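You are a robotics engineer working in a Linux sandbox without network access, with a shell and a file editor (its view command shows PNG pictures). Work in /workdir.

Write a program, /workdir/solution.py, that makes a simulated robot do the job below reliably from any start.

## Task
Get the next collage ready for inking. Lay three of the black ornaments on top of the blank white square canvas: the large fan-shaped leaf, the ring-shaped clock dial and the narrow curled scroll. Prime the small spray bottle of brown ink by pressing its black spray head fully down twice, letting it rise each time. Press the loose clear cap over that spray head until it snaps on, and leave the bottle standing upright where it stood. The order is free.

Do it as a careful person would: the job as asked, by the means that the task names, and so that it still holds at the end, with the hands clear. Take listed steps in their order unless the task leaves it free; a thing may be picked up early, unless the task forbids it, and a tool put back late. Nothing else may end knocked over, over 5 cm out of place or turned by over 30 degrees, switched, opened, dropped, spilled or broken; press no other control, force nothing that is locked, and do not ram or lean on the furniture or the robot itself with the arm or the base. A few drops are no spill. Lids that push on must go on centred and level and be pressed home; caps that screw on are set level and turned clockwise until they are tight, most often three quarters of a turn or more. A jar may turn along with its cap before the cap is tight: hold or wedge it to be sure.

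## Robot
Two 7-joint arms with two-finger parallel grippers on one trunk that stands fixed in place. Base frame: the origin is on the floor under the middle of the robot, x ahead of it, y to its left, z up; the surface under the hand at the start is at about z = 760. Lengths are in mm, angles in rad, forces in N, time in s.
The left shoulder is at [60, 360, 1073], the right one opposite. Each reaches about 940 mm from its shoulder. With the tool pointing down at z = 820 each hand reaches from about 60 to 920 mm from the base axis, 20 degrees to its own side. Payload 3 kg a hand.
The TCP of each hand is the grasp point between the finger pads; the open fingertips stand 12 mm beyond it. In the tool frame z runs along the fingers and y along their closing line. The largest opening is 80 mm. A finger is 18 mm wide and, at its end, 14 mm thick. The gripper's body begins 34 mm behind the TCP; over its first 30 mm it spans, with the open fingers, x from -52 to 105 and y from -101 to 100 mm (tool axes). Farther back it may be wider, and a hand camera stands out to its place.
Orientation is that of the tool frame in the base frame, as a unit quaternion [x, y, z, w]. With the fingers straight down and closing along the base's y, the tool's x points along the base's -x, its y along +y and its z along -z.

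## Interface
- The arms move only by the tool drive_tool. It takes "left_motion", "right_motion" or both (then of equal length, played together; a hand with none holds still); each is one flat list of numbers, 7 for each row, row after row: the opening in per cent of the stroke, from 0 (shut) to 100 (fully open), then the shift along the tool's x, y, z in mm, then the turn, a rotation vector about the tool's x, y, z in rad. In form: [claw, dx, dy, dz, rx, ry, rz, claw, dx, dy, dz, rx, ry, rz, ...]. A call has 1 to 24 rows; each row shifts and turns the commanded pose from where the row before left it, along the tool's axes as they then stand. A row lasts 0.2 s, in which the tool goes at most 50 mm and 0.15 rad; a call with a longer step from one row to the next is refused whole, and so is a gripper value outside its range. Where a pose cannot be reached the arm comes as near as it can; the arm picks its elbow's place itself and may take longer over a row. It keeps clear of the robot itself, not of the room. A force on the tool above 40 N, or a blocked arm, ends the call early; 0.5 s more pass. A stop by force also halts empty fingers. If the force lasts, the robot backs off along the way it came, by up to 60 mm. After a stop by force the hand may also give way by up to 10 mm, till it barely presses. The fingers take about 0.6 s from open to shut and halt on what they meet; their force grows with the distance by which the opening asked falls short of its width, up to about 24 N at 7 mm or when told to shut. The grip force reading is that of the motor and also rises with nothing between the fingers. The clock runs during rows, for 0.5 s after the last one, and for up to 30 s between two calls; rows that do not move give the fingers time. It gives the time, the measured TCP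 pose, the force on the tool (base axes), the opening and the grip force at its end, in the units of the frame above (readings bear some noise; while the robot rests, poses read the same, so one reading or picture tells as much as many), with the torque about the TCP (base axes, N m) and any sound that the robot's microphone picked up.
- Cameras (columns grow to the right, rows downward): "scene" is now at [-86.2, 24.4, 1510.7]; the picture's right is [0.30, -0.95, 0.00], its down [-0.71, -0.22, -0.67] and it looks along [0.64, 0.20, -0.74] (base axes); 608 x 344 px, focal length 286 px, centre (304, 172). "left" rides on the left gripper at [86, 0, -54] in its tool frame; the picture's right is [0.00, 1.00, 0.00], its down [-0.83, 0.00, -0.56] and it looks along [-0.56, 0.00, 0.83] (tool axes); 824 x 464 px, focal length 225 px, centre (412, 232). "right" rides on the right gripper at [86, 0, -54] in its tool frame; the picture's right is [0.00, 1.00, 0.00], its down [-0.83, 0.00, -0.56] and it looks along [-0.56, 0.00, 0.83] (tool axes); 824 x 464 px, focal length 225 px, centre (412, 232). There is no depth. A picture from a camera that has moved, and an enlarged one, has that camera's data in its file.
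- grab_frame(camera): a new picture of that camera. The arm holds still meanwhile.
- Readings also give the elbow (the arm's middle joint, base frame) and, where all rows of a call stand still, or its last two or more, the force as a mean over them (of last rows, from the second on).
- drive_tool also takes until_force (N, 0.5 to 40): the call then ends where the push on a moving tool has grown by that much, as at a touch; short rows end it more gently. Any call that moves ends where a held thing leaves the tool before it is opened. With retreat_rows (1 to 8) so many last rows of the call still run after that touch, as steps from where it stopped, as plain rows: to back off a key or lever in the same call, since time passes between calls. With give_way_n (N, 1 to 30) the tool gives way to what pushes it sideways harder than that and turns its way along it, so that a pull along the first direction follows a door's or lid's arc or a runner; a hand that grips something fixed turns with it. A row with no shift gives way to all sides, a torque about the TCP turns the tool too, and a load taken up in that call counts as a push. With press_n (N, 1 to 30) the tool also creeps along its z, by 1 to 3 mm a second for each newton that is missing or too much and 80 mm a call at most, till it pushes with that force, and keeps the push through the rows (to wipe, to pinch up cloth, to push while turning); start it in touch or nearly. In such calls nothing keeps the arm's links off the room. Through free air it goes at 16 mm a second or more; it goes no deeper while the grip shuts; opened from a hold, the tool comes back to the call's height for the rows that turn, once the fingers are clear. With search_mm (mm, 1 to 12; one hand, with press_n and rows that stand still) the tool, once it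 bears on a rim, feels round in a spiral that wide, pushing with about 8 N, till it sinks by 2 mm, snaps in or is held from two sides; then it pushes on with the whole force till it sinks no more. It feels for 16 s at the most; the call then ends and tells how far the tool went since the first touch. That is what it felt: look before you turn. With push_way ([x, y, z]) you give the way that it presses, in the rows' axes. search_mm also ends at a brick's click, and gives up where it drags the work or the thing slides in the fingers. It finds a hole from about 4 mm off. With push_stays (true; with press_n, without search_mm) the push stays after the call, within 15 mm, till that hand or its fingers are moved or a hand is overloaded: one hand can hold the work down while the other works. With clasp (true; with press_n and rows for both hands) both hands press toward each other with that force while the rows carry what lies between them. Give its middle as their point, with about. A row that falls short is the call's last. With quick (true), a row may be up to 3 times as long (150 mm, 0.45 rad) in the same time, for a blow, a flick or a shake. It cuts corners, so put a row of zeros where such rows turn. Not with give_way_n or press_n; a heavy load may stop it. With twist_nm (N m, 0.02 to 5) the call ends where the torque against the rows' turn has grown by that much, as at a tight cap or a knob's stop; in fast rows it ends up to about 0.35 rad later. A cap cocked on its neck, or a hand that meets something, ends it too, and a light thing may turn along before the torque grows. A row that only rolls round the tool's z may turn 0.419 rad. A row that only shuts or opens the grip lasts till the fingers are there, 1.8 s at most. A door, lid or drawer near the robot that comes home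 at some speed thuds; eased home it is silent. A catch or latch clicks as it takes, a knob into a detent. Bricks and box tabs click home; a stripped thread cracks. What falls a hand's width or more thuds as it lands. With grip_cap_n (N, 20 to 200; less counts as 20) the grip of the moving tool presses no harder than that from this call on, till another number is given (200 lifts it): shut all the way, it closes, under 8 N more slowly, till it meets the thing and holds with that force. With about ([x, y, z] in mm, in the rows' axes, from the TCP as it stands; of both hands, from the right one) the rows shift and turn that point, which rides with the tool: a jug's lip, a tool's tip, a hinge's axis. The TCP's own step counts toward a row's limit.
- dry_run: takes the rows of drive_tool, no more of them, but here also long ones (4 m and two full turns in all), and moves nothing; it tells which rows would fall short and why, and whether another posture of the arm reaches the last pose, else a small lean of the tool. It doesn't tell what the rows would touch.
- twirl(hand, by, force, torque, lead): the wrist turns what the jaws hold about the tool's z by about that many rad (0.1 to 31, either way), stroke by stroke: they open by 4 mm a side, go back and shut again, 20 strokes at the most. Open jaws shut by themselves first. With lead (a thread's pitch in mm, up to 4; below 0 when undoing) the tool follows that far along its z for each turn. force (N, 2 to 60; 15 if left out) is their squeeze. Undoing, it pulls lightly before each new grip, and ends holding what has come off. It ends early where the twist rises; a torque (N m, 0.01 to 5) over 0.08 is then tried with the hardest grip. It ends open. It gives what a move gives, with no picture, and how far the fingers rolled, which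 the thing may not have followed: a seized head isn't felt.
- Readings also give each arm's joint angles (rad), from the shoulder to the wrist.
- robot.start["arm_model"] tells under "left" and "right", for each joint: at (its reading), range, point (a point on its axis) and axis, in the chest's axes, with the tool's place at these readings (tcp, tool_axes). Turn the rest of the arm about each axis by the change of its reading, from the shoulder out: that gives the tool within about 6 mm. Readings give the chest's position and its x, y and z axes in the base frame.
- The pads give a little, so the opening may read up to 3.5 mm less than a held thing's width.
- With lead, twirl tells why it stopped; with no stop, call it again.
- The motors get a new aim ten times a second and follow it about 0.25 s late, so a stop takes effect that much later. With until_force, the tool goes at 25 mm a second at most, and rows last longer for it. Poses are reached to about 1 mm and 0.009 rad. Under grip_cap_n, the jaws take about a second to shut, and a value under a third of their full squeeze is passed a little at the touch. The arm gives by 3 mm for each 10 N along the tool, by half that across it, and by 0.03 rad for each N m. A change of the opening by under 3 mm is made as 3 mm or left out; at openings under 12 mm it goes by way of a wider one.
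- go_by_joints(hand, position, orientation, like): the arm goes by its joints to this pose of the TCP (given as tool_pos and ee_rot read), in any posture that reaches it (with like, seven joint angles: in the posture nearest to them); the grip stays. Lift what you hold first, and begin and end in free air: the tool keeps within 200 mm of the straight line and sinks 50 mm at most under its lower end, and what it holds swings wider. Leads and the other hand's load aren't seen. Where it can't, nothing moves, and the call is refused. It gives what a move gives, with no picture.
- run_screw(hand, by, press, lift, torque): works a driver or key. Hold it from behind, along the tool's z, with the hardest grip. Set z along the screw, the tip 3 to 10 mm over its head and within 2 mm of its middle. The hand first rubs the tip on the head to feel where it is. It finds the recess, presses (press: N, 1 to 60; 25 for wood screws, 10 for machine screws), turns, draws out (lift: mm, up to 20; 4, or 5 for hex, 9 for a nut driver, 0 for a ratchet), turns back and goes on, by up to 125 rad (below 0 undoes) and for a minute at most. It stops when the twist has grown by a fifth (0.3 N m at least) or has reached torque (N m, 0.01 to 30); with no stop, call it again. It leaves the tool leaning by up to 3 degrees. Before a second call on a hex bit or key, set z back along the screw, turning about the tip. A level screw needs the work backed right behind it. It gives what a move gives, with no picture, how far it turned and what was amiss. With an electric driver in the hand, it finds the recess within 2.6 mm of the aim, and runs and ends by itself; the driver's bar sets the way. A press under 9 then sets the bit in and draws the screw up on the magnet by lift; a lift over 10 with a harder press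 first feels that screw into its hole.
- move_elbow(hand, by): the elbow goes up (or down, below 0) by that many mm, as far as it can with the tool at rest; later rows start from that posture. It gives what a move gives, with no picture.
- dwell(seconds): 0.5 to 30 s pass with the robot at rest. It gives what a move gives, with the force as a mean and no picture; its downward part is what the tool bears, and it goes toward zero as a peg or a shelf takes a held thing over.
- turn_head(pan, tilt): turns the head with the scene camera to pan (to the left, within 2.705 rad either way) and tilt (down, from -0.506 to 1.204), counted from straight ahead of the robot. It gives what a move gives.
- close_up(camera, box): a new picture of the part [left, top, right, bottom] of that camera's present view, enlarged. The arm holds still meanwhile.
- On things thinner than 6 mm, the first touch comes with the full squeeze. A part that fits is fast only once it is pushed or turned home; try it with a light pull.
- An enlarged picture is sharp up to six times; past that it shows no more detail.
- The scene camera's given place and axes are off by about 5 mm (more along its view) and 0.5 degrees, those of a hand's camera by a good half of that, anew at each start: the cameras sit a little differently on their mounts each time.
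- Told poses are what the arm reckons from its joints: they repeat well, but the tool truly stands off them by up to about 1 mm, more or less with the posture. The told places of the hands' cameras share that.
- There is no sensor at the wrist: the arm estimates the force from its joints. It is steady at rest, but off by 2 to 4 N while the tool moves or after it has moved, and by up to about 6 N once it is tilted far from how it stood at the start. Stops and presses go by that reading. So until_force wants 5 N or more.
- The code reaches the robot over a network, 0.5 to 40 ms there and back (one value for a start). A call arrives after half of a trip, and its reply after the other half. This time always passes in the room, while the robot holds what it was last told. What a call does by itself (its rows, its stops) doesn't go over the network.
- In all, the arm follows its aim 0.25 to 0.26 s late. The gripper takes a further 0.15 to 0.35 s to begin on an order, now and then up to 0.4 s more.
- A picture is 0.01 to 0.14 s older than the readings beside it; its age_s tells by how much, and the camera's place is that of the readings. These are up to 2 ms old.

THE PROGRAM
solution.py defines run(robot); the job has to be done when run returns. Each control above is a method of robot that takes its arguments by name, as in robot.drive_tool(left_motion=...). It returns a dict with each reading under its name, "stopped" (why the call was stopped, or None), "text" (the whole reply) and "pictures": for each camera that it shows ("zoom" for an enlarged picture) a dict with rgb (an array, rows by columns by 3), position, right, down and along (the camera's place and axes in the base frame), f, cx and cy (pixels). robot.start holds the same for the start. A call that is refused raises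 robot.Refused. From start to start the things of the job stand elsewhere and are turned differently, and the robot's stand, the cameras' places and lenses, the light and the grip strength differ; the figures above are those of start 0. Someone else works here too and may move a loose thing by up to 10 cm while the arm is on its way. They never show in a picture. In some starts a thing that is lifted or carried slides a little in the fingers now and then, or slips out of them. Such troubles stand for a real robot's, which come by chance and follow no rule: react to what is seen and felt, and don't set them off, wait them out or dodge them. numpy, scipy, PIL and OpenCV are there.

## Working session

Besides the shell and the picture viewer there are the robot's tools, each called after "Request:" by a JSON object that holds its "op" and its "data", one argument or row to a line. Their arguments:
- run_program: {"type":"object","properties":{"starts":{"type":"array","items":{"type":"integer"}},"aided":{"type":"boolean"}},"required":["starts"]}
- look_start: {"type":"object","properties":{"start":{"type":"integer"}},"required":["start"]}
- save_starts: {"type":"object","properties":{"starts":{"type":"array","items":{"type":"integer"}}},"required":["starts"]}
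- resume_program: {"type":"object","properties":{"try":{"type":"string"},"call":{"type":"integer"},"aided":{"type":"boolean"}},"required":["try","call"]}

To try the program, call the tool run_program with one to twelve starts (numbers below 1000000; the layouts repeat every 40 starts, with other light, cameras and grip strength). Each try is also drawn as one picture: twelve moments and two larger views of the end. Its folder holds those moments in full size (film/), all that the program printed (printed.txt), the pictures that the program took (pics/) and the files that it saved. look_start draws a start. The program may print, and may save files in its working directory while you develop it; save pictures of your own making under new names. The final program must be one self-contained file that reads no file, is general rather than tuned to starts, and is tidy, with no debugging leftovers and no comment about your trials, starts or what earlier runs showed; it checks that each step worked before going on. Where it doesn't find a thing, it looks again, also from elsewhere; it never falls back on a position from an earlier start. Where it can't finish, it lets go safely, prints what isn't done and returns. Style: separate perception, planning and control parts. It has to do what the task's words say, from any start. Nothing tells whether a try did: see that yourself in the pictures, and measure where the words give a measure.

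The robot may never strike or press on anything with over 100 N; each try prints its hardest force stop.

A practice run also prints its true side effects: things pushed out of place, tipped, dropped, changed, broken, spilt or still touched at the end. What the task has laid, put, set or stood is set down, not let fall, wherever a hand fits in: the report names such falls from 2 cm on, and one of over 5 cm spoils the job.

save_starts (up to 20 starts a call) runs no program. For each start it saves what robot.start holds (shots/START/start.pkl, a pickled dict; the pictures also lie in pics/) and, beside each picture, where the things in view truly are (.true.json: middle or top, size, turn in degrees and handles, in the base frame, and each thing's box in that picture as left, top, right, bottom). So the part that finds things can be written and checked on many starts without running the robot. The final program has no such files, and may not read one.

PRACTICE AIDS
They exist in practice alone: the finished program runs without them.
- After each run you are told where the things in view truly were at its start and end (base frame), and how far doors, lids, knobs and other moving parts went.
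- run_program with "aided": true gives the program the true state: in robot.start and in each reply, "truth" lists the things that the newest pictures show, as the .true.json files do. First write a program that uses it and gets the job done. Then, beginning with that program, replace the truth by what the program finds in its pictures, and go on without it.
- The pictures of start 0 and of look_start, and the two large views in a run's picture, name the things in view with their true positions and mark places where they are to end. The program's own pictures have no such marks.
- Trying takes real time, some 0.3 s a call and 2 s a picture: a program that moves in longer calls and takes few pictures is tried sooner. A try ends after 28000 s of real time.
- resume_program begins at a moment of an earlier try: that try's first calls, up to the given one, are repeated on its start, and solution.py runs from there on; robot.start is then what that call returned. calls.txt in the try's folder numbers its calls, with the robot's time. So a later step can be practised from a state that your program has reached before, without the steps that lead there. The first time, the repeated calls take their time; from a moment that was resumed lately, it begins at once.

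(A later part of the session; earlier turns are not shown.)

```bash
cd /workdir; cat p/1_geom.py p/2_perc.py
```

```text
"""Lays three ornaments on the canvas, primes the brown spray bottle and snaps its cap on."""

from collections import namedtuple
from contextlib import suppress
from functools import partial

import cv2
import numpy as np
from scipy import ndimage
from scipy.optimize import least_squares, minimize
from scipy.spatial.transform import Rotation

# ======================================================================
# Geometry (mm, rad, N; base frame unless said otherwise)
# ======================================================================

TABLE_Z = 760.0
WORK_AREA = np.array([170.0, -620.0]), np.array([960.0, 620.0])
CLEAR_Z = TABLE_Z + 170.0                           # with the TCP this high, the hand passes over everything

COLLAR_Z, COLLAR_RADIUS = TABLE_Z + 76.0, 13.2      # the widest black part of the bottle
SPIGOT_Z, SPIGOT_LENGTH = TABLE_Z + 88.0, 7.0       # the part that the cap slides onto
HEAD_Z, HEAD_RADIUS, HEAD_TRAVEL = TABLE_Z + 104.0, 7.2, 5.0
BOTTLE_RADIUS = 15.0
CAP_HEIGHT, CAP_RADIUS = 31.0, 11.2
CAP_TOP_Z = TABLE_Z + CAP_HEIGHT - 1.0

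TOOL_DOWN = np.diag([-1.0, 1.0, -1.0])
SHOULDERS = {"left": np.array([60.0, 360.0, 1073.0]), "right": np.array([60.0, -360.0, 1073.0])}
TIP, PAD, FINGER = 12.3, 18.0, 14.0                 # a finger's length beyond the TCP, its width and thickness
STROKE = 80.0


def turn(vector):
    return Rotation.from_rotvec(vector).as_matrix()


def turn2(angle):
    c, s = np.cos(angle), np.sin(angle)
    return np.array([[c, -s], [s, c]])


def heading(angle):
    return np.array([np.cos(angle), np.sin(angle)])


def wrap(angle):
    return (angle + np.pi) % (2 * np.pi) - np.pi


def at_height(xy, z):
    """Points of the plan (..., 2) lifted to the height z."""
    xy = np.asarray(xy, float)[..., :2]
    return np.concatenate([xy, np.broadcast_to(z, xy.shape[:-1])[..., None]], axis=-1)


def square(centre, half):
    return at_height(centre[:2] + half * np.array([[-1.0, -1.0], [-1.0, 1.0], [1.0, 1.0], [1.0, -1.0]]), centre[2])


class Pose:
    """A tool pose: the TCP, the heading that its camera looks along, and a lean off the vertical."""

    def __init__(self, point, yaw=0.0, lean=(0.0, 0.0)):
        self.point = np.array(point, float)
        self.yaw = float(yaw)
        self.lean = np.array(lean, float)

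    @classmethod
    def from_axes(cls, point, axes):
        swing = np.cross([0.0, 0.0, -1.0], axes[:, 2])
        size = np.linalg.norm(swing)
        swing = swing * (np.arctan2(size, -axes[2, 2]) / size if size > 1e-9 else 0.0)
        flat = turn(-swing) @ axes @ TOOL_DOWN
        return cls(point, np.arctan2(flat[1, 0], flat[0, 0]), swing[:2])

    @classmethod
    def pitched(cls, point, yaw, pitch):
        """A pose that leans about the closing line of the fingers."""
        return cls(point, yaw, pitch * heading(yaw + np.pi / 2))

    @property
    def axes(self):
        return turn([*self.lean, 0.0]) @ turn([0.0, 0.0, self.yaw]) @ TOOL_DOWN

    def moved(self, shift):
        return Pose(self.point + shift, self.yaw, self.lean)

    def raised(self, by):
        return self.moved([0.0, 0.0, by])

    def at_z(self, z):
        return Pose(at_height(self.point, z), self.yaw, self.lean)

    def step_to(self, other):
        """The shift and turn, in this pose's axes, that lead to another pose."""
        axes = self.axes.T
        return [*axes @ (other.point - self.point), *Rotation.from_matrix(axes @ other.axes).as_rotvec()]

    def toward(self, other, share):
        return Pose(self.point + share * (other.point - self.point),
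                    self.yaw + share * (other.yaw - self.yaw),
                    self.lean + share * (other.lean - self.lean))


class Patch:
    """A rectangle of the plan as a raster: rows run along x, columns along y."""

    def __init__(self, low, high, step):
        self.low, self.step = np.array(low, float), float(step)
        self.shape = tuple(np.round((np.array(high) - self.low) / step).astype(int) + 1)

    @classmethod
    def around(cls, centre, half, step):
        return cls(np.array(centre[:2]) - half, np.array(centre[:2]) + half, step)

    def points(self):
        return self.to_plan(np.stack(np.indices(self.shape), axis=-1))

    def to_plan(self, cells):
        return self.low + np.asarray(cells) * self.step

    def to_cells(self, xy):
        return (np.asarray(xy)[..., :2] - self.low) / self.step

    def sample(self, raster, xy, outside=0.0):
        cells = np.moveaxis(self.to_cells(xy), -1, 0)
        return ndimage.map_coordinates(raster, cells, order=1, cval=outside)

    def fill(self, outline):
        raster = np.zeros(self.shape, np.uint8)
        corners = np.round(self.to_cells(outline)[:, ::-1] * 16).astype(np.int32)
        return cv2.fillPoly(raster, [corners], 1, shift=4).astype(bool)


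class View:
    """A picture with its camera. The columns of axes are the picture's right, its down and its line of sight."""

    def __init__(self, rgb, position, axes, focal, centre):
        self.rgb, self.position, self.axes = rgb, np.array(position, float), np.array(axes, float)
        self.focal, self.centre = float(focal), np.array(centre, float)

    @classmethod
    def from_picture(cls, picture):
        axes = np.column_stack([picture["right"], picture["down"], picture["along"]])
        return cls(picture["rgb"], picture["position"], Rotation.from_matrix(axes).as_matrix(),
                   picture["f"], (picture["cx"], picture["cy"]))

    def corrected(self, mount_error):
        """The view with its camera shifted and turned (six numbers, in the camera's own axes)."""
        return View(self.rgb, self.position + self.axes @ mount_error[:3],
                    self.axes @ turn(mount_error[3:]), self.focal, self.centre)

    def project(self, points):
        local = (np.asarray(points, float) - self.position) @ self.axes
        return self.centre + self.focal * local[..., :2] / np.maximum(local[..., 2:], 1e-3)

    def on_plane(self, pixels, z):
        rays = at_height((np.asarray(pixels, float) - self.centre) / self.focal, 1.0) @ self.axes.T
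        return self.position[:2] + rays[..., :2] * ((z - self.position[2]) / rays[..., 2:])

    def slide_to(self, points, z):
        """Where the lines of sight through these points meet the level plane z."""
        rays = np.asarray(points, float) - self.position
        return self.position[:2] + rays[..., :2] * ((z - self.position[2]) / rays[..., 2:])

    def sees(self, points, border=1.0):
        pixels = self.project(points)
        return np.all((pixels > border) & (pixels < np.array(self.rgb.shape[1::-1]) - border), axis=-1)

    def plan(self, patch, z):
        """The picture as it would lie on the level plane z, and where it covers the patch."""
        points = at_height(patch.points(), z)
        pixels = (self.project(points) - 0.5).astype(np.float32)
        source = self.rgb.astype(np.float32)
        shrink = np.median(np.linalg.norm(np.diff(pixels[:, patch.shape[1] // 2], axis=0), axis=-1))
        if shrink > 1.5:
            source = cv2.GaussianBlur(source, (0, 0), min(0.4 * shrink, 5.0))
        return cv2.remap(source, pixels, None, cv2.INTER_LINEAR, borderMode=cv2.BORDER_REPLICATE), self.sees(points)


# ======================================================================
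# Perception
# ======================================================================

def grey(rgb):
    return rgb @ np.array([0.3, 0.5, 0.2], np.float32)


def blur(raster, sigma):
    return cv2.GaussianBlur(raster, (0, 0), sigma)


def fit_mount_error(views, spot):
    """How a hand camera really sits on its mount, from several views of one flat, patterned spot.

    Returns its shift and turn, or None if too little is matched.
    """
    patch = Patch.around(spot, 150.0, 0.35)
    sift = cv2.SIFT_create(3000)
    features = []
    for view in views:
        image, seen = view.plan(patch, TABLE_Z)
        mask = cv2.erode(seen.astype(np.uint8), np.ones((15, 15)))
        keys, codes = sift.detectAndCompute(grey(image).astype(np.uint8), mask)
        features.append((patch.to_plan(np.array([key.pt[::-1] for key in keys]).reshape(-1, 2)), codes))
    pairs = []
    for i in range(len(views)):
        for j in range(i):
            (first, first_codes), (second, second_codes) = features[i], features[j]
            if min(len(first), len(second)) < 20:
                continue
            near = (np.linalg.norm(first[:, None] - second[None], axis=-1) < 20.0).astype(np.uint8)
            matches = cv2.BFMatcher().knnMatch(first_codes, second_codes, k=2, mask=near)
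            good = np.array([(m[0].queryIdx, m[0].trainIdx) for m in matches
                             if len(m) == 2 and m[0].distance < 0.6 * m[1].distance]).reshape(-1, 2)
            if len(good) >= 20:
                pairs.append((i, views[i].project(at_height(first[good[:, 0]], TABLE_Z)),
                              j, views[j].project(at_height(second[good[:, 1]], TABLE_Z))))
    if len(pairs) < 4:
        return None

    def gaps(error):
        fixed = [view.corrected(error) for view in views]
        return np.concatenate([fixed[i].on_plane(a, spot[2]) - fixed[j].on_plane(b, spot[2]) for i, a, j, b in pairs])

    spread = np.array([3.0, 3.0, 3.0, 0.005, 0.005, 0.005])
    error = np.zeros(6)
    for scale in (3.0, 0.4):
        error = least_squares(lambda guess: np.concatenate([gaps(guess).ravel(), guess / spread]), error,
                              loss="cauchy", f_scale=scale, x_scale=spread).x
    log('calib', error, len(gaps(error)), np.median(np.linalg.norm(gaps(error), axis=-1)))  #DEV
    return error if np.median(np.linalg.norm(gaps(error), axis=-1)) < 1.0 else None


def black_plastic(image, seen, step):
    """How much each place looks like black plastic, from 0 to 1. Ink is as dark, but browner."""
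    smooth = blur(image, max(0.3 / step, 0.7))
    level = grey(smooth)
    light = seen & (level >= np.percentile(level[seen], 70))
    neutral = light & (smooth[..., 0] > 0.85 * smooth[..., 2])
    if neutral.sum() > 0.05 * light.sum():
        white = np.median(smooth[neutral], axis=0)
    else:
        white = np.full(3, np.median(smooth[light].max(axis=-1)), np.float32)
    shade = smooth / np.maximum(white, 1.0)
    dark = np.clip((0.5 - shade.max(axis=-1)) / 0.22, 0, 1)
    warmth = (shade[..., 0] - shade[..., 2]) / (shade.mean(axis=-1) + 0.05)
    plastic = dark * np.interp(warmth, [-0.45, -0.22, -0.02, 0.19], [0, 1, 1, 0]).astype(np.float32) * seen
    strongest = ndimage.maximum_filter(blur(plastic, 2.0 / step), int(50 / step))
    return np.minimum(plastic / np.maximum(0.9 * strongest, 0.3), 1.0)


def dark_lines(image, seen, step, width):
    """Dark lines as complex numbers of size below 1, whose angle is twice that of the line's normal."""
    level = blur(np.log(grey(image) + 25.0), 0.4 * width / step)
    xx, yy, xy = (cv2.Sobel(level, cv2.CV_32F, dy, dx) / 4 for dx, dy in ((2, 0), (0, 2), (1, 1)))
    bend = (xx - yy + 2j * xy) * (width / step) ** 2
    return bend / (abs(bend) + 0.25) * seen


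def circle(radius, count=72):
    return radius * heading(np.linspace(0, 2 * np.pi, count, endpoint=False)).T


def densify(outline, step):
    """Evenly spaced points along a closed outline."""
    closed = np.vstack([outline, outline[:1]])
    run = np.concatenate([[0], np.cumsum(np.linalg.norm(np.diff(closed, axis=0), axis=1))])
    along = np.arange(0, run[-1], step)
    return np.column_stack([np.interp(along, run, closed[:, k]) for k in (0, 1)])


def signed_distance(mask, step):
    """Distance to the edge of a mask in mm, below zero inside it."""
    return step * (ndimage.distance_transform_edt(~mask) - ndimage.distance_transform_edt(mask))


class Shape:
    """A flat ornament: its outline about its centre of mass, and the parts that must all show.

    A part is a set of weighted probes on the ornament and just off it.
    """

    def __init__(self, name, outline, thickness, least, rings=()):
        self.name, self.thickness, self.least, self.round = name, thickness, least, bool(rings)
        self.outline = np.array(outline, float)
        self.rim = densify(self.outline, 1.0)
        self.parts = [self.ring_probes(radius) for radius in rings] or [self.outline_probes()]

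    @staticmethod
    def weighted(*groups):
        return (np.vstack([points for points, _ in groups]),
                np.concatenate([np.full(len(points), share / len(points)) for points, share in groups]))

    def ring_probes(self, radius):
        probes, weights = self.weighted((circle(radius), 0.6), (circle(radius - 2.4), -0.2), (circle(radius + 2.4), -0.2))
        return probes, weights * np.exp(-2j * np.arctan2(probes[:, 1], probes[:, 0]))

    def outline_probes(self):
        patch = Patch.around((0, 0), 48.0, 0.25)
        depth = signed_distance(patch.fill(self.outline), patch.step)[::4, ::4]
        points = patch.points()[::4, ::4]
        return self.weighted((points[abs(depth + 1.2) < 0.5], 0.65), (points[abs(depth - 1.4) < 0.5], -1.0),
                             (points[::3, ::3][depth[::3, ::3] < -2.0], 0.35))

    def variants(self):
        """The ways it may show in a plan: turned, face down or, for a ring, tipped."""
        if self.round:
            return [np.eye(2)] + [turn2(a) @ np.diag([squash, 1.0]) @ turn2(-a)
                                  for squash in (1.07, 0.93, 0.86, 0.79, 0.72) for a in np.arange(12) * np.pi / 12]
        return [turn2(a) @ np.diag([1.0, side]) for side in (1, -1) for a in np.arange(60) * np.pi / 30]

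    def evidence(self, view, patch, z):
        """The map of a view that the probes are weighed on."""
        image, seen = view.plan(patch, z)
        if seen.sum() < 400:
            return np.zeros(patch.shape, np.float32)
        if not self.round:
            return black_plastic(image, seen, patch.step)
        no_darker_than_plastic = np.maximum(image, 0.3 * np.percentile(grey(image)[seen], 70))
        return dark_lines(no_darker_than_plastic, seen, patch.step, 2.4)


LEAF = Shape("leaf", [
    (-33.3, 2), (-28, -11.5), (-22, -12.5), (-14.5, -7), (-12.5, 8), (-10, -11), (-6.8, -15), (-7, -23.5),
    (-0.5, -26), (2.5, -32.5), (5, -36), (6, -39), (9.5, -40.5), (13, -38.5), (12, -34), (13.5, -31),
    (17.5, -30), (19.5, -27.5), (19.5, -21), (17, -18.5), (18, -13), (9.5, 2), (22.5, -10.5), (33, -10.5),
    (35, -3), (31, 9), (15.5, 15.5), (-3.5, 27), (-9.5, 29), (-14.5, 30), (-20, 29.5), (-27.5, 19.5),
    (-29, 10)], thickness=5.0, least=0.55)
SCROLL = Shape("scroll", [
    (-30.5, 13.5), (-30, 11), (-27, 9.5), (-25, 12), (-25, 14.5), (-21.5, 15.5), (-19, 12.5), (-14, 7),
    (-17.5, 1), (-19, 4), (-21.5, 4), (-23.5, 1), (-22, -2), (-20, -3.5), (-12.5, -3.5), (-10.5, -4.5),
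    (-8.5, -7.5), (-5.5, -9), (-2.5, -13), (1, -14), (3.5, -17), (7, -18), (10.5, -17.5), (14, -14),
    (13, -8), (16, -7), (20, -9), (23, -9), (25.5, -7.5), (29.5, -1), (28, 1.5), (25.5, 1), (23.5, 3),
    (17, 3.5), (15.5, 2), (13.5, -2), (13.5, 3), (10.5, 7), (7, 8), (3.5, 6), (0.5, 5.5), (-3.5, 11),
< truncated lines 337-363 >
...np.complex64)
    cells = probes / step + half
    base = np.floor(cells).astype(int)
    for corner in ((0, 0), (0, 1), (1, 0), (1, 1)):
        np.add.at(kernel, tuple((base + corner).T), weights * np.prod(1 - abs(cells - base - corner), axis=1))

    def run_filter(part):
        return cv2.filter2D(part(raster).astype(np.float32), -1, part(kernel).copy(), borderType=cv2.BORDER_CONSTANT)

    return run_filter(np.real) - run_filter(np.imag) if np.iscomplexobj(raster) else run_filter(np.real)


def peaks(score, patch, apart, count):
    """The highest local maxima of a map, as (score, cell)."""
    top = (score == ndimage.maximum_filter(score, int(2 * apart / patch.step) | 1)) & (score > 0.01)
    cells = sorted(map(tuple, np.argwhere(top)), key=lambda cell: -score[cell])
    return [(float(score[cell]), cell) for cell in cells[:count]]


def match_shape(shape, raster, patch, every, count):
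    """The best places of a shape in its map of evidence, as (score, centre, variant)."""
    raster = ndimage.gaussian_filter(raster, 0.3 * every)[::every, ::every]
    variants = shape.variants()
    best, which = np.full(raster.shape, -1.0, np.float32), np.zeros(raster.shape, int)
    for k, variant in enumerate(variants):
        score = np.min([correlate(raster, every * patch.step, probes @ variant.T, weights)
                        for probes, weights in shape.parts], axis=0)
        which[score > best] = k
        best = np.maximum(best, score)
    return [(score, patch.to_plan(every * np.array(cell)), variants[which[cell]])
            for score, cell in peaks(best, patch, 15.0 / every, count)]


def footprint(view, z, step):
    """The part of the work area that a view covers on the level plane z."""
    height, width = view.rgb.shape[:2]
    corners = view.on_plane([(0, 0), (width, 0), (0, height), (width, height)], z)
    low = np.clip(corners.min(axis=0), *WORK_AREA)
    return Patch(low, np.maximum(np.clip(corners.max(axis=0), *WORK_AREA), low + 30.0), step)


def search_ornament(shape, view):
    """Likely places of an ornament in a wide view, as (score, centre)."""
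    z = TABLE_Z + 3.0
    patch = footprint(view, z, 0.6)
    return [(score, at_height(centre, z))
            for score, centre, _ in match_shape(shape, shape.evidence(view, patch, z), patch, 2, 4)]


class Evidence:
    """How well poses of a shape agree with some close views of one place."""

    def __init__(self, shape, views, near, half):
        self.shape, self.views, self.z = shape, views, near[2]
        self.patch = Patch.around(near, half, 0.3)
        self.sharp = [shape.evidence(view, self.patch, self.z) for view in views]
        self.soft = [ndimage.gaussian_filter(raster, 2.0) for raster in self.sharp]

    def agreement(self, ornament, rasters, combine=np.mean):
        return combine([(self.patch.sample(raster, view.slide_to(ornament.place(probes), self.z)) @ weights).real
                        for view, raster in zip(self.views, rasters) for probes, weights in self.shape.parts])

    def refine(self, *guesses):
        """The pose that agrees best, near the best of the guesses. Only several views give its height and tip."""
        ornament = max(guesses, key=lambda guess: self.agreement(guess, self.soft))
        several = len(self.views) > 1
        free = [True, True, several, not self.shape.round, several, several]
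        steps = np.diag([1.0, 1.0, 1.5, 0.04, 0.06, 0.06])[free]
        options = dict(initial_simplex=np.eye(len(steps) + 1, len(steps)), xatol=0.03, fatol=1e-4)
        for rasters in (self.soft, self.sharp):
            fit = minimize(lambda u: -self.agreement(ornament.nudged(u @ steps), rasters), np.zeros(len(steps)),
                           method="Nelder-Mead", options=options)
            ornament = ornament.nudged(fit.x @ steps)
        ornament.match = self.agreement(ornament, self.sharp[:1], np.min)
        ornament.covered = covered_spot(ornament, self.views[0])
        return ornament


def locate_ornament(shape, views, near, half):
    """The pose of an ornament in space from close views, of which the first looks straight down on it."""
    evidence = Evidence(shape, views, near, half)
    found = match_shape(shape, evidence.sharp[0], evidence.patch, 3, 1)
    if not found:
        return None
    _, centre, variant = found[0]
    heights, tips = [near[2]], [(0.0, 0.0)]
    if len(views) > 1:
        heights = TABLE_Z + np.arange(1, 48, 2.5)
        if shape.round:
            tips += [size * heading(a) for size in (0.12, 0.24, 0.36, 0.48) for a in np.arange(12) * np.pi / 6]
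    return evidence.refine(*[Ornament(shape, at_height(views[0].slide_to(at_height(centre, near[2]), z), z),
                                      np.eye(2) if shape.round else variant, tip) for z in heights for tip in tips])


def locate_held_ring(shape, view, pose):
    """The pose of a ring that the fingers of a hand in this pose hold across its middle."""
    guesses = [Ornament(shape, pose.point + depth * pose.axes[:, 2], np.eye(2), pose.lean + tip * pose.axes[:2, 1])
               for depth in np.arange(-4.0, TIP) for tip in np.arange(-0.5, 0.51, 0.05)]
    return Evidence(shape, [view], pose.point + 6.0 * pose.axes[:, 2], 70.0).refine(*guesses)


def covered_spot(ornament, view):
    """Where the rim of a ring passes under something pale, or None if it lies in the open."""
    if not ornament.shape.round:
        return None
    level = blur(grey(view.rgb.astype(np.float32)), 1.0)
    band = ornament.place(np.array([0.85, 0.88, 0.91, 0.94, 0.97, 1.0])[:, None, None] * ornament.shape.outline)
    rows_columns = np.moveaxis(view.project(band)[..., ::-1], -1, 0) - 0.5
    darkest = ndimage.map_coordinates(level, rows_columns, order=1).min(axis=0) / np.percentile(level, 85)
    pale = ndimage.minimum_filter1d(darkest, 4, mode="wrap") > 0.65
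    log('  covered', ndimage.minimum_filter1d(darkest, 4, mode="wrap").max())  #DEV
    return band[-2][pale].mean(axis=0) if pale.any() else None


def locate_sheet(view, near, spot):
    """Points of the plan on the bare paper that shows at a spot, and how far each lies from its border."""
    patch = Patch.around(near, 210.0, 2.0)
    image, seen = view.plan(patch, TABLE_Z + 1.0)
    tone = np.log(blur(image, 0.7) + 10.0)
    nearby = np.linalg.norm(patch.points() - view.slide_to(spot, TABLE_Z + 1.0), axis=-1) < 15.0
    bright = nearby & (tone[..., 0] >= np.median(tone[nearby, 0]))
    tone -= np.median(tone[bright], axis=0)
    paper = ndimage.binary_opening(seen & (np.ptp(tone, axis=-1) < 0.16) & (tone[..., 0] > -0.4), iterations=2)
    labels, count = ndimage.label(paper)
    sheet = paper & (labels == np.bincount(labels[nearby & paper], minlength=1).argmax())
    return patch.points()[sheet], -signed_distance(sheet, patch.step)[sheet]


def merge(candidates, apart=25.0):
    """Candidates (score, place), the best first, without those that lie next to a better one."""
    kept = []
    for score, place in sorted(candidates, key=lambda candidate: -candidate[0]):
        if all(np.linalg.norm(place - other) > apart for _, other in kept):
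            kept.append((score, place))
    return kept


def edges(image, seen, step, sigma, faint):
    """Edges as complex numbers (x + iy) of size below 1 that point to the brighter side."""
    level = blur(np.log(grey(image) + 10.0), sigma / step)
    slope = (cv2.Sobel(level, cv2.CV_32F, 0, 1) + 1j * cv2.Sobel(level, cv2.CV_32F, 1, 0)) / (8 * step)
    return slope / (abs(slope) + faint) * seen


def locate_disc(view, near, radius, half):
    """Centre, radius and match of a dark disc at the height of near, from a view straight down on it."""
    patch = Patch.around(near, half + radius + 3.0, 0.2)
    field = edges(*view.plan(patch, near[2]), patch.step, 0.3, 0.08)
    unit = circle(1.0)
    weights = (unit[:, 0] - 1j * unit[:, 1]) / len(unit)
    _, cell, size = max((*peaks(correlate(field, patch.step, size * unit, weights) + 1.0, patch, 5.0, 1)[0], size)
                        for size in radius + np.array([-0.5, 0.0, 0.5]))
    start = np.array([*patch.to_plan(cell), size])
    fit = minimize(lambda u: -(patch.sample(field, u[:2] + u[2] * unit) @ weights).real, start, method="Nelder-Mead",
                   options=dict(initial_simplex=start + 0.3 * np.eye(4, 3), xatol=0.01, fatol=1e-5))
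    return at_height(fit.x[:2], near[2]), fit.x[2], -fit.fun


class Canvas:
    """The square canvas: the centre of its top and the turn of its sides."""

    HALF, TOP = 75.0, TABLE_Z + 17.0
    RIM = densify(square(np.zeros(3), HALF)[:, :2], 3.0)
    INWARD = -np.sign(RIM) * (abs(RIM) > HALF - 0.01)

    def __init__(self, centre, angle, match=0.0):
        self.centre, self.angle, self.match = at_height(centre, self.TOP), angle, match

    @classmethod
    def probes(cls, angle):
        return cls.RIM @ turn2(angle).T, (cls.INWARD @ turn2(angle).T @ [1, -1j]) / len(cls.RIM)

    @property
    def rim(self):
        return self.centre[:2] + self.RIM @ turn2(self.angle).T

    def margin(self, points):
        """How far points lie inside its edge."""
        return self.HALF - abs((points[..., :2] - self.centre[:2]) @ turn2(self.angle)).max(axis=-1)


def match_canvas(views, patch, count):
    """The best places of a bright square of the canvas's size in these views."""
    plans = [view.plan(patch, Canvas.TOP) for view in views]
    field = sum(edges(image, seen, patch.step, 1.5, 0.02) for image, seen in plans)
    field = field / np.maximum(sum(seen.astype(int) for _, seen in plans), 1)
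    angles = np.radians(np.arange(0, 90, 2))
    scores = np.array([correlate(field, patch.step, *Canvas.probes(angle)) for angle in angles])
    return [Canvas(patch.to_plan(cell), angles[scores.argmax(axis=0)[cell]], score)
            for score, cell in peaks(scores.max(axis=0), patch, 60.0, count)]


def search_canvas(views):
    return [(canvas.match, canvas.centre) for canvas in match_canvas(views, Patch(*WORK_AREA, 1.5), 3)]


def locate_canvas(view, near):
    found = match_canvas([view], Patch.around(near, 220.0, 1.0), 1)
    return found[0] if found else None


def canvas_shows(view, canvas):
    """How well the part of the canvas's edge that is in view shows where it is expected, from 0 to 1."""
    patch = Patch.around(canvas.centre, 120.0, 1.0)
    field = edges(*view.plan(patch, Canvas.TOP), patch.step, 1.5, 0.02)
    probes, weights = Canvas.probes(canvas.angle)
    share = view.sees(at_height(canvas.centre[:2] + probes, Canvas.TOP)).mean()
    near = np.linalg.norm(patch.points() - canvas.centre[:2], axis=-1) < 4.0
    return correlate(field, patch.step, probes, weights)[near].max() / max(share, 0.3)


def against_clutter(field, patch, radius, order, floor):
    """How well a field of edges (order 1) or lines (order 2) follows a circle, against the clutter around it."""
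    clutter = np.sqrt(blur(abs(field).astype(np.float32) ** 2, 12.0 / patch.step)) + floor
    unit = circle(1.0, 48)
    return np.maximum(correlate(field, patch.step, radius * unit, (unit @ [1, -1j]) ** order / len(unit)), 0) / clutter


def roundness(view, patch, z, radius):
    """How well the edge of a dark level disc shows at each place."""
    return against_clutter(edges(*view.plan(patch, z), patch.step, 0.9, 0.5), patch, radius, 1, 0.003)


def colour_share(view, patch, z, test, radius):
    """The share of the plan round each place, at the height z, whose colour passes a test."""
    image, seen = view.plan(patch, z)
    shade = blur(image, 0.8 / patch.step) / max(np.percentile(view.rgb.max(axis=-1), 75), 1.0)
    return blur((test(*np.moveaxis(shade, -1, 0)) & seen).astype(np.float32), radius / patch.step)


def is_black(red, green, blue):
    return (np.maximum(red, blue) < 0.45) & (abs(red - green) < 0.07)


def is_brown(red, green, blue):
    return (red > 1.35 * green) & (red > 1.45 * blue) & (red > 0.2)


def brown_ink(view, patch):
    """How plainly brown ink shows below the collar of a bottle that stands at each place, from 0 to 1."""
    shares = [colour_share(view, patch, TABLE_Z + height, is_brown, 8.0) for height in (5, 20, 35, 50)]
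    return np.minimum(np.mean(shares, axis=0) / 0.08, 1.0)


def search_bottle(view):
    """Likely places of the bottle: a round black collar and head over brown ink."""
    patch = footprint(view, COLLAR_Z, 0.8)
    black = np.min([colour_share(view, patch, z, is_black, 4.0) for z in (COLLAR_Z, COLLAR_Z + 14.0)], axis=0)
    shape = roundness(view, patch, COLLAR_Z, COLLAR_RADIUS) + roundness(view, patch, HEAD_Z - 1.0, HEAD_RADIUS)
    score = black * shape * (0.2 + 0.8 * brown_ink(view, patch))
    return [(value, at_height(patch.to_plan(cell), COLLAR_Z)) for value, cell in peaks(score, patch, 20.0, 3)]


def search_cap(view):
    """Likely places of the clear cap: round edges and a thin dark rim, with the table showing through."""
    patch = footprint(view, CAP_TOP_Z, 0.7)
    image, seen = view.plan(patch, CAP_TOP_Z)
    shape = roundness(view, patch, CAP_TOP_Z, CAP_RADIUS) + roundness(view, patch, TABLE_Z + 1.0, CAP_RADIUS)
    rim = against_clutter(dark_lines(image, seen, patch.step, 2.2), patch, CAP_RADIUS - 0.6, 2, 0.01)
    level = grey(image)
    darkest = ndimage.minimum_filter(blur(level, 1.5), int(2 * CAP_RADIUS / patch.step))
    clear = np.interp(darkest / np.maximum(blur(level, 30.0), 1.0), [0.3, 0.6], [0.3, 1.0])
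    return [(score, at_height(patch.to_plan(cell), CAP_TOP_Z))
            for score, cell in peaks(clear * np.sqrt(shape * rim), patch, 15.0, 3)]


def locate_band(view, near, radii, sign, spread):
    """Centre and match of a level ring, pale (sign 1) or dark (-1), from the arc of it that faces the camera."""
    patch = Patch.around(near, radii[1] + 6.0, 0.1)
    field = edges(*view.plan(patch, near[2]), patch.step, 0.15, 0.15)
    toward = view.position - near
    unit = heading(np.arctan2(toward[1], toward[0]) + np.linspace(-spread, spread, 60)).T
    probes = np.vstack([radius * unit for radius in radii])
    weights = np.concatenate([way * sign * (unit @ [1, -1j]) for way in (1, -1)]) / len(probes)
    score = correlate(field, patch.step, probes, weights) * (np.linalg.norm(patch.points() - near[:2], axis=-1) < 4.5)
    start = patch.to_plan(np.unravel_index(score.argmax(), score.shape))
    fit = minimize(lambda centre: -(patch.sample(field, centre + probes) @ weights).real, start, method="Nelder-Mead",
                   options=dict(initial_simplex=start + 0.1 * np.eye(3, 2), xatol=0.005, fatol=1e-6))
    return at_height(fit.x, near[2]), -fit.fun


def locate_mouth(view, near):
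    """The mouth of the held cap, which shows pale against the black pump."""
    return locate_band(view, near, (10.5, 11.58), 1, 1.05)


def locate_seat(view, near):
    """The dark ring round the spigot that the cap comes to sit on."""
    return locate_band(view, at_height(near, SPIGOT_Z - SPIGOT_LENGTH), (10.3, 12.9), -1, 1.3)
```

```bash
cd /workdir; sed -n 155,190p p/2_perc.py; cat p/3_plan.py
```

```text
    (-8.5, -7.5), (-5.5, -9), (-2.5, -13), (1, -14), (3.5, -17), (7, -18), (10.5, -17.5), (14, -14),
    (13, -8), (16, -7), (20, -9), (23, -9), (25.5, -7.5), (29.5, -1), (28, 1.5), (25.5, 1), (23.5, 3),
    (17, 3.5), (15.5, 2), (13.5, -2), (13.5, 3), (10.5, 7), (7, 8), (3.5, 6), (0.5, 5.5), (-3.5, 11),
    (-14.5, 17.5), (-20, 18.5), (-23.5, 18)], thickness=4.0, least=0.55)
DIAL = Shape("dial", circle(28.8), thickness=3.0, least=0.3, rings=(19.2, 27.5))
SHAPES = (DIAL, LEAF, SCROLL)


class Ornament:
    """A shape as it lies: centre, turn in the plan (face down, it is mirrored), tip and how well it matched."""

    def __init__(self, shape, centre, spin, tip=(0.0, 0.0), match=0.0):
        self.shape, self.centre, self.spin = shape, np.array(centre, float), np.array(spin)
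        self.tip, self.match, self.covered = np.array(tip, float), match, None

    def place(self, points):
        return self.centre + at_height(points @ self.spin.T, 0.0) @ turn([*self.tip, 0.0]).T

    @property
    def rim(self):
        return self.place(self.shape.rim)

    def nudged(self, by):
        return Ornament(self.shape, self.centre + by[:3], turn2(by[3]) @ self.spin, self.tip + by[4:6], self.match)


def correlate(raster, step, probes, weights):
    """The real part of the weighted sum over the probes, for each place that they may be centred on."""
    half = int(abs(probes).max() / step) + 2
    kernel = np.zeros((2 * half + 1, 2 * half + 1), np.complex64)
    cells = probes / step + half
    base = np.floor(cells).astype(int)
    for corner in ((0, 0), (0, 1), (1, 0), (1, 1)):
        np.add.at(kernel, tuple((base + corner).T), weights * np.prod(1 - abs(cells - base - corner), axis=1))

    def run_filter(part):


# ======================================================================
# Planning
# ======================================================================

Grip = namedtuple("Grip", "middle angle width cost")
Pick = namedtuple("Pick", "side pose pitch width opening rim")
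Hold = namedtuple("Hold", "pose slide")

YAWS = np.radians(np.arange(0, 360, 10))
PITCHES = (0.0, -0.05, 0.05, -0.1, 0.1, -0.17, 0.17, -0.26, 0.26, -0.38, 0.38, 0.52)


def shortfall(room, wanted, least):
    """A cost that is 0 with all the room that is wanted, grows to 1, and is forbidding under the least."""
    return np.clip((wanted - room) / (wanted - least), 0, None) + 20.0 * (room < least)


def azimuth(side, points):
    away = np.asarray(points)[..., :2] - SHOULDERS[side][:2]
    return np.arctan2(away[..., 1], away[..., 0])


def middle_yaw(side, points):
    """The heading of a hand at these points that has its last joint in the middle of its range."""
    return azimuth(side, points) + (-np.pi / 4 if side == "left" else np.pi / 4)


def wound(side, pose):
    """The pose with its heading counted the way round that the wrist can turn."""
    middle = middle_yaw(side, pose.point)
    return Pose(pose.point, middle + wrap(pose.yaw - middle), pose.lean)


def reach(side, pose, points=None):
    """The room to spare, in mm, when an arm takes this pose, or its orientation at the given points."""
    points = pose.point if points is None else points
    along = pose.axes[:, 2]
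    arm = points - 207.0 * along - SHOULDERS[side]
    height = arm @ along
    radius = np.linalg.norm(arm - np.multiply.outer(height, along), axis=-1) - 88.0
    stretched = 719.0 - np.hypot(radius, height)
    folded = np.minimum(np.hypot(radius, np.maximum(arm[..., 2], 0.0)) - 190.0, radius - 120.0)
    twisted = 150.0 * (2.65 - abs(wrap(pose.yaw - middle_yaw(side, points))))
    crossed = np.linalg.norm((points - SHOULDERS[side] * [1, -1, 1])[..., :2], axis=-1) - 360.0
    return np.min([stretched, folded, twisted, crossed], axis=0)


def within_reach(side, pose):
    """The pose, leaning outward as little as it takes for the arm to get there."""
    outward = -heading(azimuth(side, pose.point) + np.pi / 2)
    poses = [Pose(pose.point, pose.yaw, pose.lean + size * outward) for size in np.arange(0.0, 0.6, 0.05)]
    return max(poses, key=lambda leaning: min(reach(side, leaning), 10.0))


def backed_off(pose):
    """The pose drawn back along its fingers to the clear height."""
    along = pose.axes[:, 2]
    return pose.moved(along * min((CLEAR_Z - pose.point[2]) / along[2], 0.0))


def bottle_gap(bottle, pose, points=None):
    """The gap between the bottle and the hand in this pose, or in its orientation at the given points."""
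    points = pose.point if points is None else points
    if bottle is None:
        return np.full(points.shape[:-1], np.inf)
    axis = at_height(np.tile(bottle[:2], (7, 1)), np.linspace(TABLE_Z, HEAD_Z, 7))
    local = (axis - points[..., None, :]) @ pose.axes
    boxes = (([-52, -101, -300], [105, 101, -34]), ([-35, -66, -34], [35, 66, TIP]))
    return np.min([np.linalg.norm(local - np.clip(local, low, high), axis=-1).min(axis=-1)
                   for low, high in boxes], axis=0) - BOTTLE_RADIUS


def tip_depth(pitch):
    """How far the lowest corner of the fingers lies under the TCP."""
    return TIP * np.cos(pitch) + PAD / 2 * abs(np.sin(pitch))


def grip_pose(middle, yaw, pitch):
    """The pose that has the low part of the fingers' ends at a point."""
    pose = Pose.pitched(middle, yaw, pitch)
    low_side = -np.sign(pose.axes[2, 0]) * max(PAD / 2 - 1.0 / max(abs(pitch), 0.1), 0.0)
    return pose.moved(at_height(-pose.axes @ [low_side, 0.0, TIP], tip_depth(pitch)))


def finger_prints(width, opening):
    """Points of the plan that the fingers sweep between these openings, ahead and to the left of the TCP."""
    across = np.linspace(width / 2 + 1.0, opening / 2 + FINGER, 6)
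    return np.array([(ahead, side * left) for ahead in np.linspace(-PAD / 2, PAD / 2, 5)
                     for left in across for side in (-1, 1)])


def pinch(rim, angle, offset):
    """Where flat pads meet an outline from both sides, and by how much their contacts miss each other."""
    local = rim @ turn2(angle)
    strip = local[abs(local[:, 0] - offset) <= PAD / 2]
    low, high = strip[:, 1].min(), strip[:, 1].max()
    one, other = strip[strip[:, 1] < low + 0.7, 0], strip[strip[:, 1] > high - 0.7, 0]
    return low, high, max(one.min() - other.max(), other.min() - one.max(), 0.0)


def grips_of(shape):
    """For each direction, the pinch of a shape that is the least upset by a small error."""
    hull = densify(cv2.convexHull(shape.rim.astype(np.float32))[:, 0], 1.0)
    grips = []
    for angle in np.radians(np.arange(0, 180, 5)):
        options = []
        for offset in np.arange(-10.0, 11.0, 2.0):
            low, high, _ = pinch(shape.rim, angle, offset)
            near = np.array([pinch(rim, angle, offset + error) for rim in (shape.rim, hull) for error in (-3, 3)])
            cost = (abs(near[:, :2] - [low, high]).max() / 1.5 + 8 * near[:, 2].mean() / (high - low)
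                    + abs(offset) / 10 + (high - low) / 25)
            options.append(Grip(turn2(angle) @ [offset, (low + high) / 2], angle, high - low, cost))
        grips.append(min(options, key=lambda grip: grip.cost))
    best = min(grip.cost for grip in grips)
    return [grip._replace(cost=grip.cost - best) for grip in grips
            if grip.width < STROKE - 11.0 and grip.cost < best + 3.0]


class Floor:
    """The free room in the plan round a place, between the things that lie there."""

    def __init__(self, centre, things, half=160.0):
        self.patch = Patch.around(centre, half, 1.0)
        taken = np.zeros(self.patch.shape, bool)
        taken[0, 0] = True
        for thing in things:
            taken |= self.patch.fill(cv2.convexHull(thing.rim[:, :2].astype(np.float32))[:, 0])
        self.distance = signed_distance(taken, self.patch.step)

    def gap(self, points):
        return self.patch.sample(self.distance, points, outside=100.0).min(axis=-1)


def plan_place(pick, canvas, others, bottle, spacing=3.0):
    """The cost and pose of the best place on the canvas for a held ornament, as far into a corner as is safe."""
    floor = Floor(canvas.centre, others)
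    steps = np.arange(-51.0, 52.0, spacing)
    slots = np.stack(np.meshgrid(steps, steps), axis=-1).reshape(-1, 2)
    points = at_height(canvas.centre[:2] + slots @ turn2(canvas.angle).T, Canvas.TOP + tip_depth(pick.pitch))
    fingers = finger_prints(pick.width, pick.width + 8.0)
    options = []
    for yaw in YAWS:
        pose = Pose.pitched(np.zeros(3), yaw, pick.pitch)
        rim = points[:, None, :2] + pick.rim[::5] @ turn2(yaw).T
        margin = canvas.margin(rim).min(axis=-1)
        inside = margin > 2.0
        if not inside.any():
            continue
        here, rim = points[inside], rim[inside]
        cost = (2 * shortfall(margin[inside], 9.0, 3.0) + 2 * shortfall(floor.gap(rim), 8.0, 2.0)
                + shortfall(floor.gap(here[:, None, :2] + fingers @ turn2(yaw).T), 6.0, 1.5)
                + 2 * shortfall(reach(pick.side, pose, here), 35.0, 3.0)
                + 2 * shortfall(bottle_gap(bottle, pose, here), 30.0, 5.0)
                + 1.0 - np.linalg.norm(rim.mean(axis=1) - canvas.centre[:2], axis=-1) / 50.0
                + 0.03 * abs(wrap(yaw - pick.pose.yaw)))
        options.append((cost.min(), pose.moved(here[cost.argmin()])))
    return min(options, key=lambda option: option[0])


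def plan_pick(ornament, canvas, others, bottle, failed, at_work):
    """The choice of arm, grip and lean that best carries an ornament to the canvas.

    Grips like those in failed are avoided, and the arm that is at work is preferred.
    """
    floor = Floor(ornament.centre, others + [canvas] * int(canvas.margin(ornament.centre) < 0.0))
    groups = {}
    for grip in grips_of(ornament.shape):
        middle = ornament.place(grip.middle[None])[0]
        ahead = ornament.spin @ heading(grip.angle)
        opening = min(grip.width + 10.0, STROKE)
        for yaw in np.arctan2(ahead[1], ahead[0]) + np.array([0.0, np.pi]):
            fingers = middle[:2] + finger_prints(grip.width, opening) @ turn2(yaw).T
            cost = (grip.cost + 2 * shortfall(floor.gap(fingers), 8.0, 0.5)
                    + 12.0 * max(abs(ornament.tip @ heading(yaw)) - 0.05, 0.0)
                    + sum(2.0 for other in failed if abs(np.sin(yaw - other.pose.yaw)) < 0.3))
            for pitch in PITCHES:
                pose = grip_pose(middle - [0.0, 0.0, ornament.shape.thickness / 2], yaw, pitch)
                rim = (ornament.rim - pose.point)[:, :2] @ turn2(yaw)
                for side in SHOULDERS:
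                    total = (cost + 14.0 * abs(pitch) + shortfall(reach(side, pose), 20.0, 4.0)
                             + 2 * shortfall(bottle_gap(bottle, pose), 30.0, 5.0) + 0.3 * (side != at_work)
                             + 0.03 * abs(wrap(yaw - middle_yaw(side, middle))))
                    pick = Pick(side, pose, pitch, grip.width, opening, rim)
                    groups.setdefault((side, pitch), []).append((total, pick))
    best = (np.inf, None)
    for cost, pick in sorted((min(group, key=lambda o: o[0]) for group in groups.values()), key=lambda o: o[0]):
        if cost < best[0]:
            best = min(best, (cost + plan_place(pick, canvas, others, bottle, 6.0)[0], pick), key=lambda o: o[0])
    return best[1]


def plan_holds(side, sheet, ornament, others, bottle):
    """Ways, the best first, for a hand to hold a sheet down while an ornament is slid off its far edge."""
    points, depth = sheet
    floor = Floor(ornament.centre, others, 330.0)
    options = []
    for point in points[(depth > 10.0)][::7]:
        distance = np.linalg.norm(ornament.centre[:2] - point)
        way = (ornament.centre[:2] - point) / distance
        ahead, aside = ((points - ornament.centre[:2]) @ turn2(np.arctan2(way[1], way[0]))).T
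        slide = ahead[abs(aside) < 30.0].max() - 5.0
        for pitch in (-0.3, 0.0):
            pose = grip_pose(at_height(point, TABLE_Z + 1.0), azimuth(side, point), pitch)
            cost = (2 * shortfall(distance, 240.0, 170.0) + shortfall(floor.gap(point[None]), 40.0, 22.0)
                    + shortfall(reach(side, pose), 40.0, 8.0) + shortfall(bottle_gap(bottle, pose), 30.0, 8.0)
                    + slide / 40.0 + pitch)
            options.append((cost, Hold(pose, slide * way)))
    return [hold for cost, hold in sorted(options, key=lambda option: option[0]) if cost < 20.0]


def lies_well(ornament, canvas, others):
    """Whether an ornament lies flat and wholly on the canvas, and on none of the others."""
    log('  lies', ornament.centre[2] - Canvas.TOP, np.linalg.norm(ornament.tip), canvas.margin(ornament.rim).min(), Floor(ornament.centre, others).gap(ornament.rim))  #DEV
    return (abs(ornament.centre[2] - Canvas.TOP) < 7.0 and np.linalg.norm(ornament.tip) < 0.2
            and canvas.margin(ornament.rim).min() > 1.0 and Floor(ornament.centre, others).gap(ornament.rim) > -1.5)


def plan_cap_pick(side, cap, bottle):
    """The pose that grips the standing cap near its top with the hand clear of the bottle."""
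    def cost(option):
        pose, pitch = option
        return (4.0 * abs(pitch) + shortfall(reach(side, pose), 40.0, 5.0)
                + shortfall(reach(side, pose, at_height(bottle, SPIGOT_Z + 20.0)), 40.0, 5.0)
                + 2 * shortfall(bottle_gap(bottle, pose), 35.0, 2.0))

    poses = [(Pose.pitched(at_height(cap, TABLE_Z + CAP_HEIGHT - 6.0), yaw, pitch), pitch)
             for yaw in YAWS for pitch in (0.0, -0.2, -0.4, -0.6)]
    return min(poses, key=cost)[0]


def plan_route(side, start, goal):
    """Poses from start to goal that swing round the shoulder, and so never come too near it."""
    goal = wound(side, goal)
    angles = azimuth(side, [start.point, goal.point])
    radii = np.linalg.norm((np.array([start.point, goal.point]) - SHOULDERS[side])[:, :2], axis=1)
    length = np.hypot(radii.max() * (angles[1] - angles[0]), radii[1] - radii[0])
    count = int(max(length / 43.0, abs(goal.yaw - start.yaw) / 0.135)) + 1
    route = []
    for share in np.arange(1, count + 1) / count:
        pose = start.toward(goal, share)
        pose.point[:2] = SHOULDERS[side][:2] + radii @ [1 - share, share] * heading(angles @ [1 - share, share])
        route.append(pose)
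    return route


def plan_carry_height(side, start, goal, bottle):
    """A low height to carry a thing at, or a greater one where the way leads past the bottle."""
    low = TABLE_Z + 70.0
    route = plan_route(side, start.at_z(low), goal.at_z(low))
    return low if min(bottle_gap(bottle, pose) for pose in route) > 25.0 else CLEAR_Z - 20.0
```

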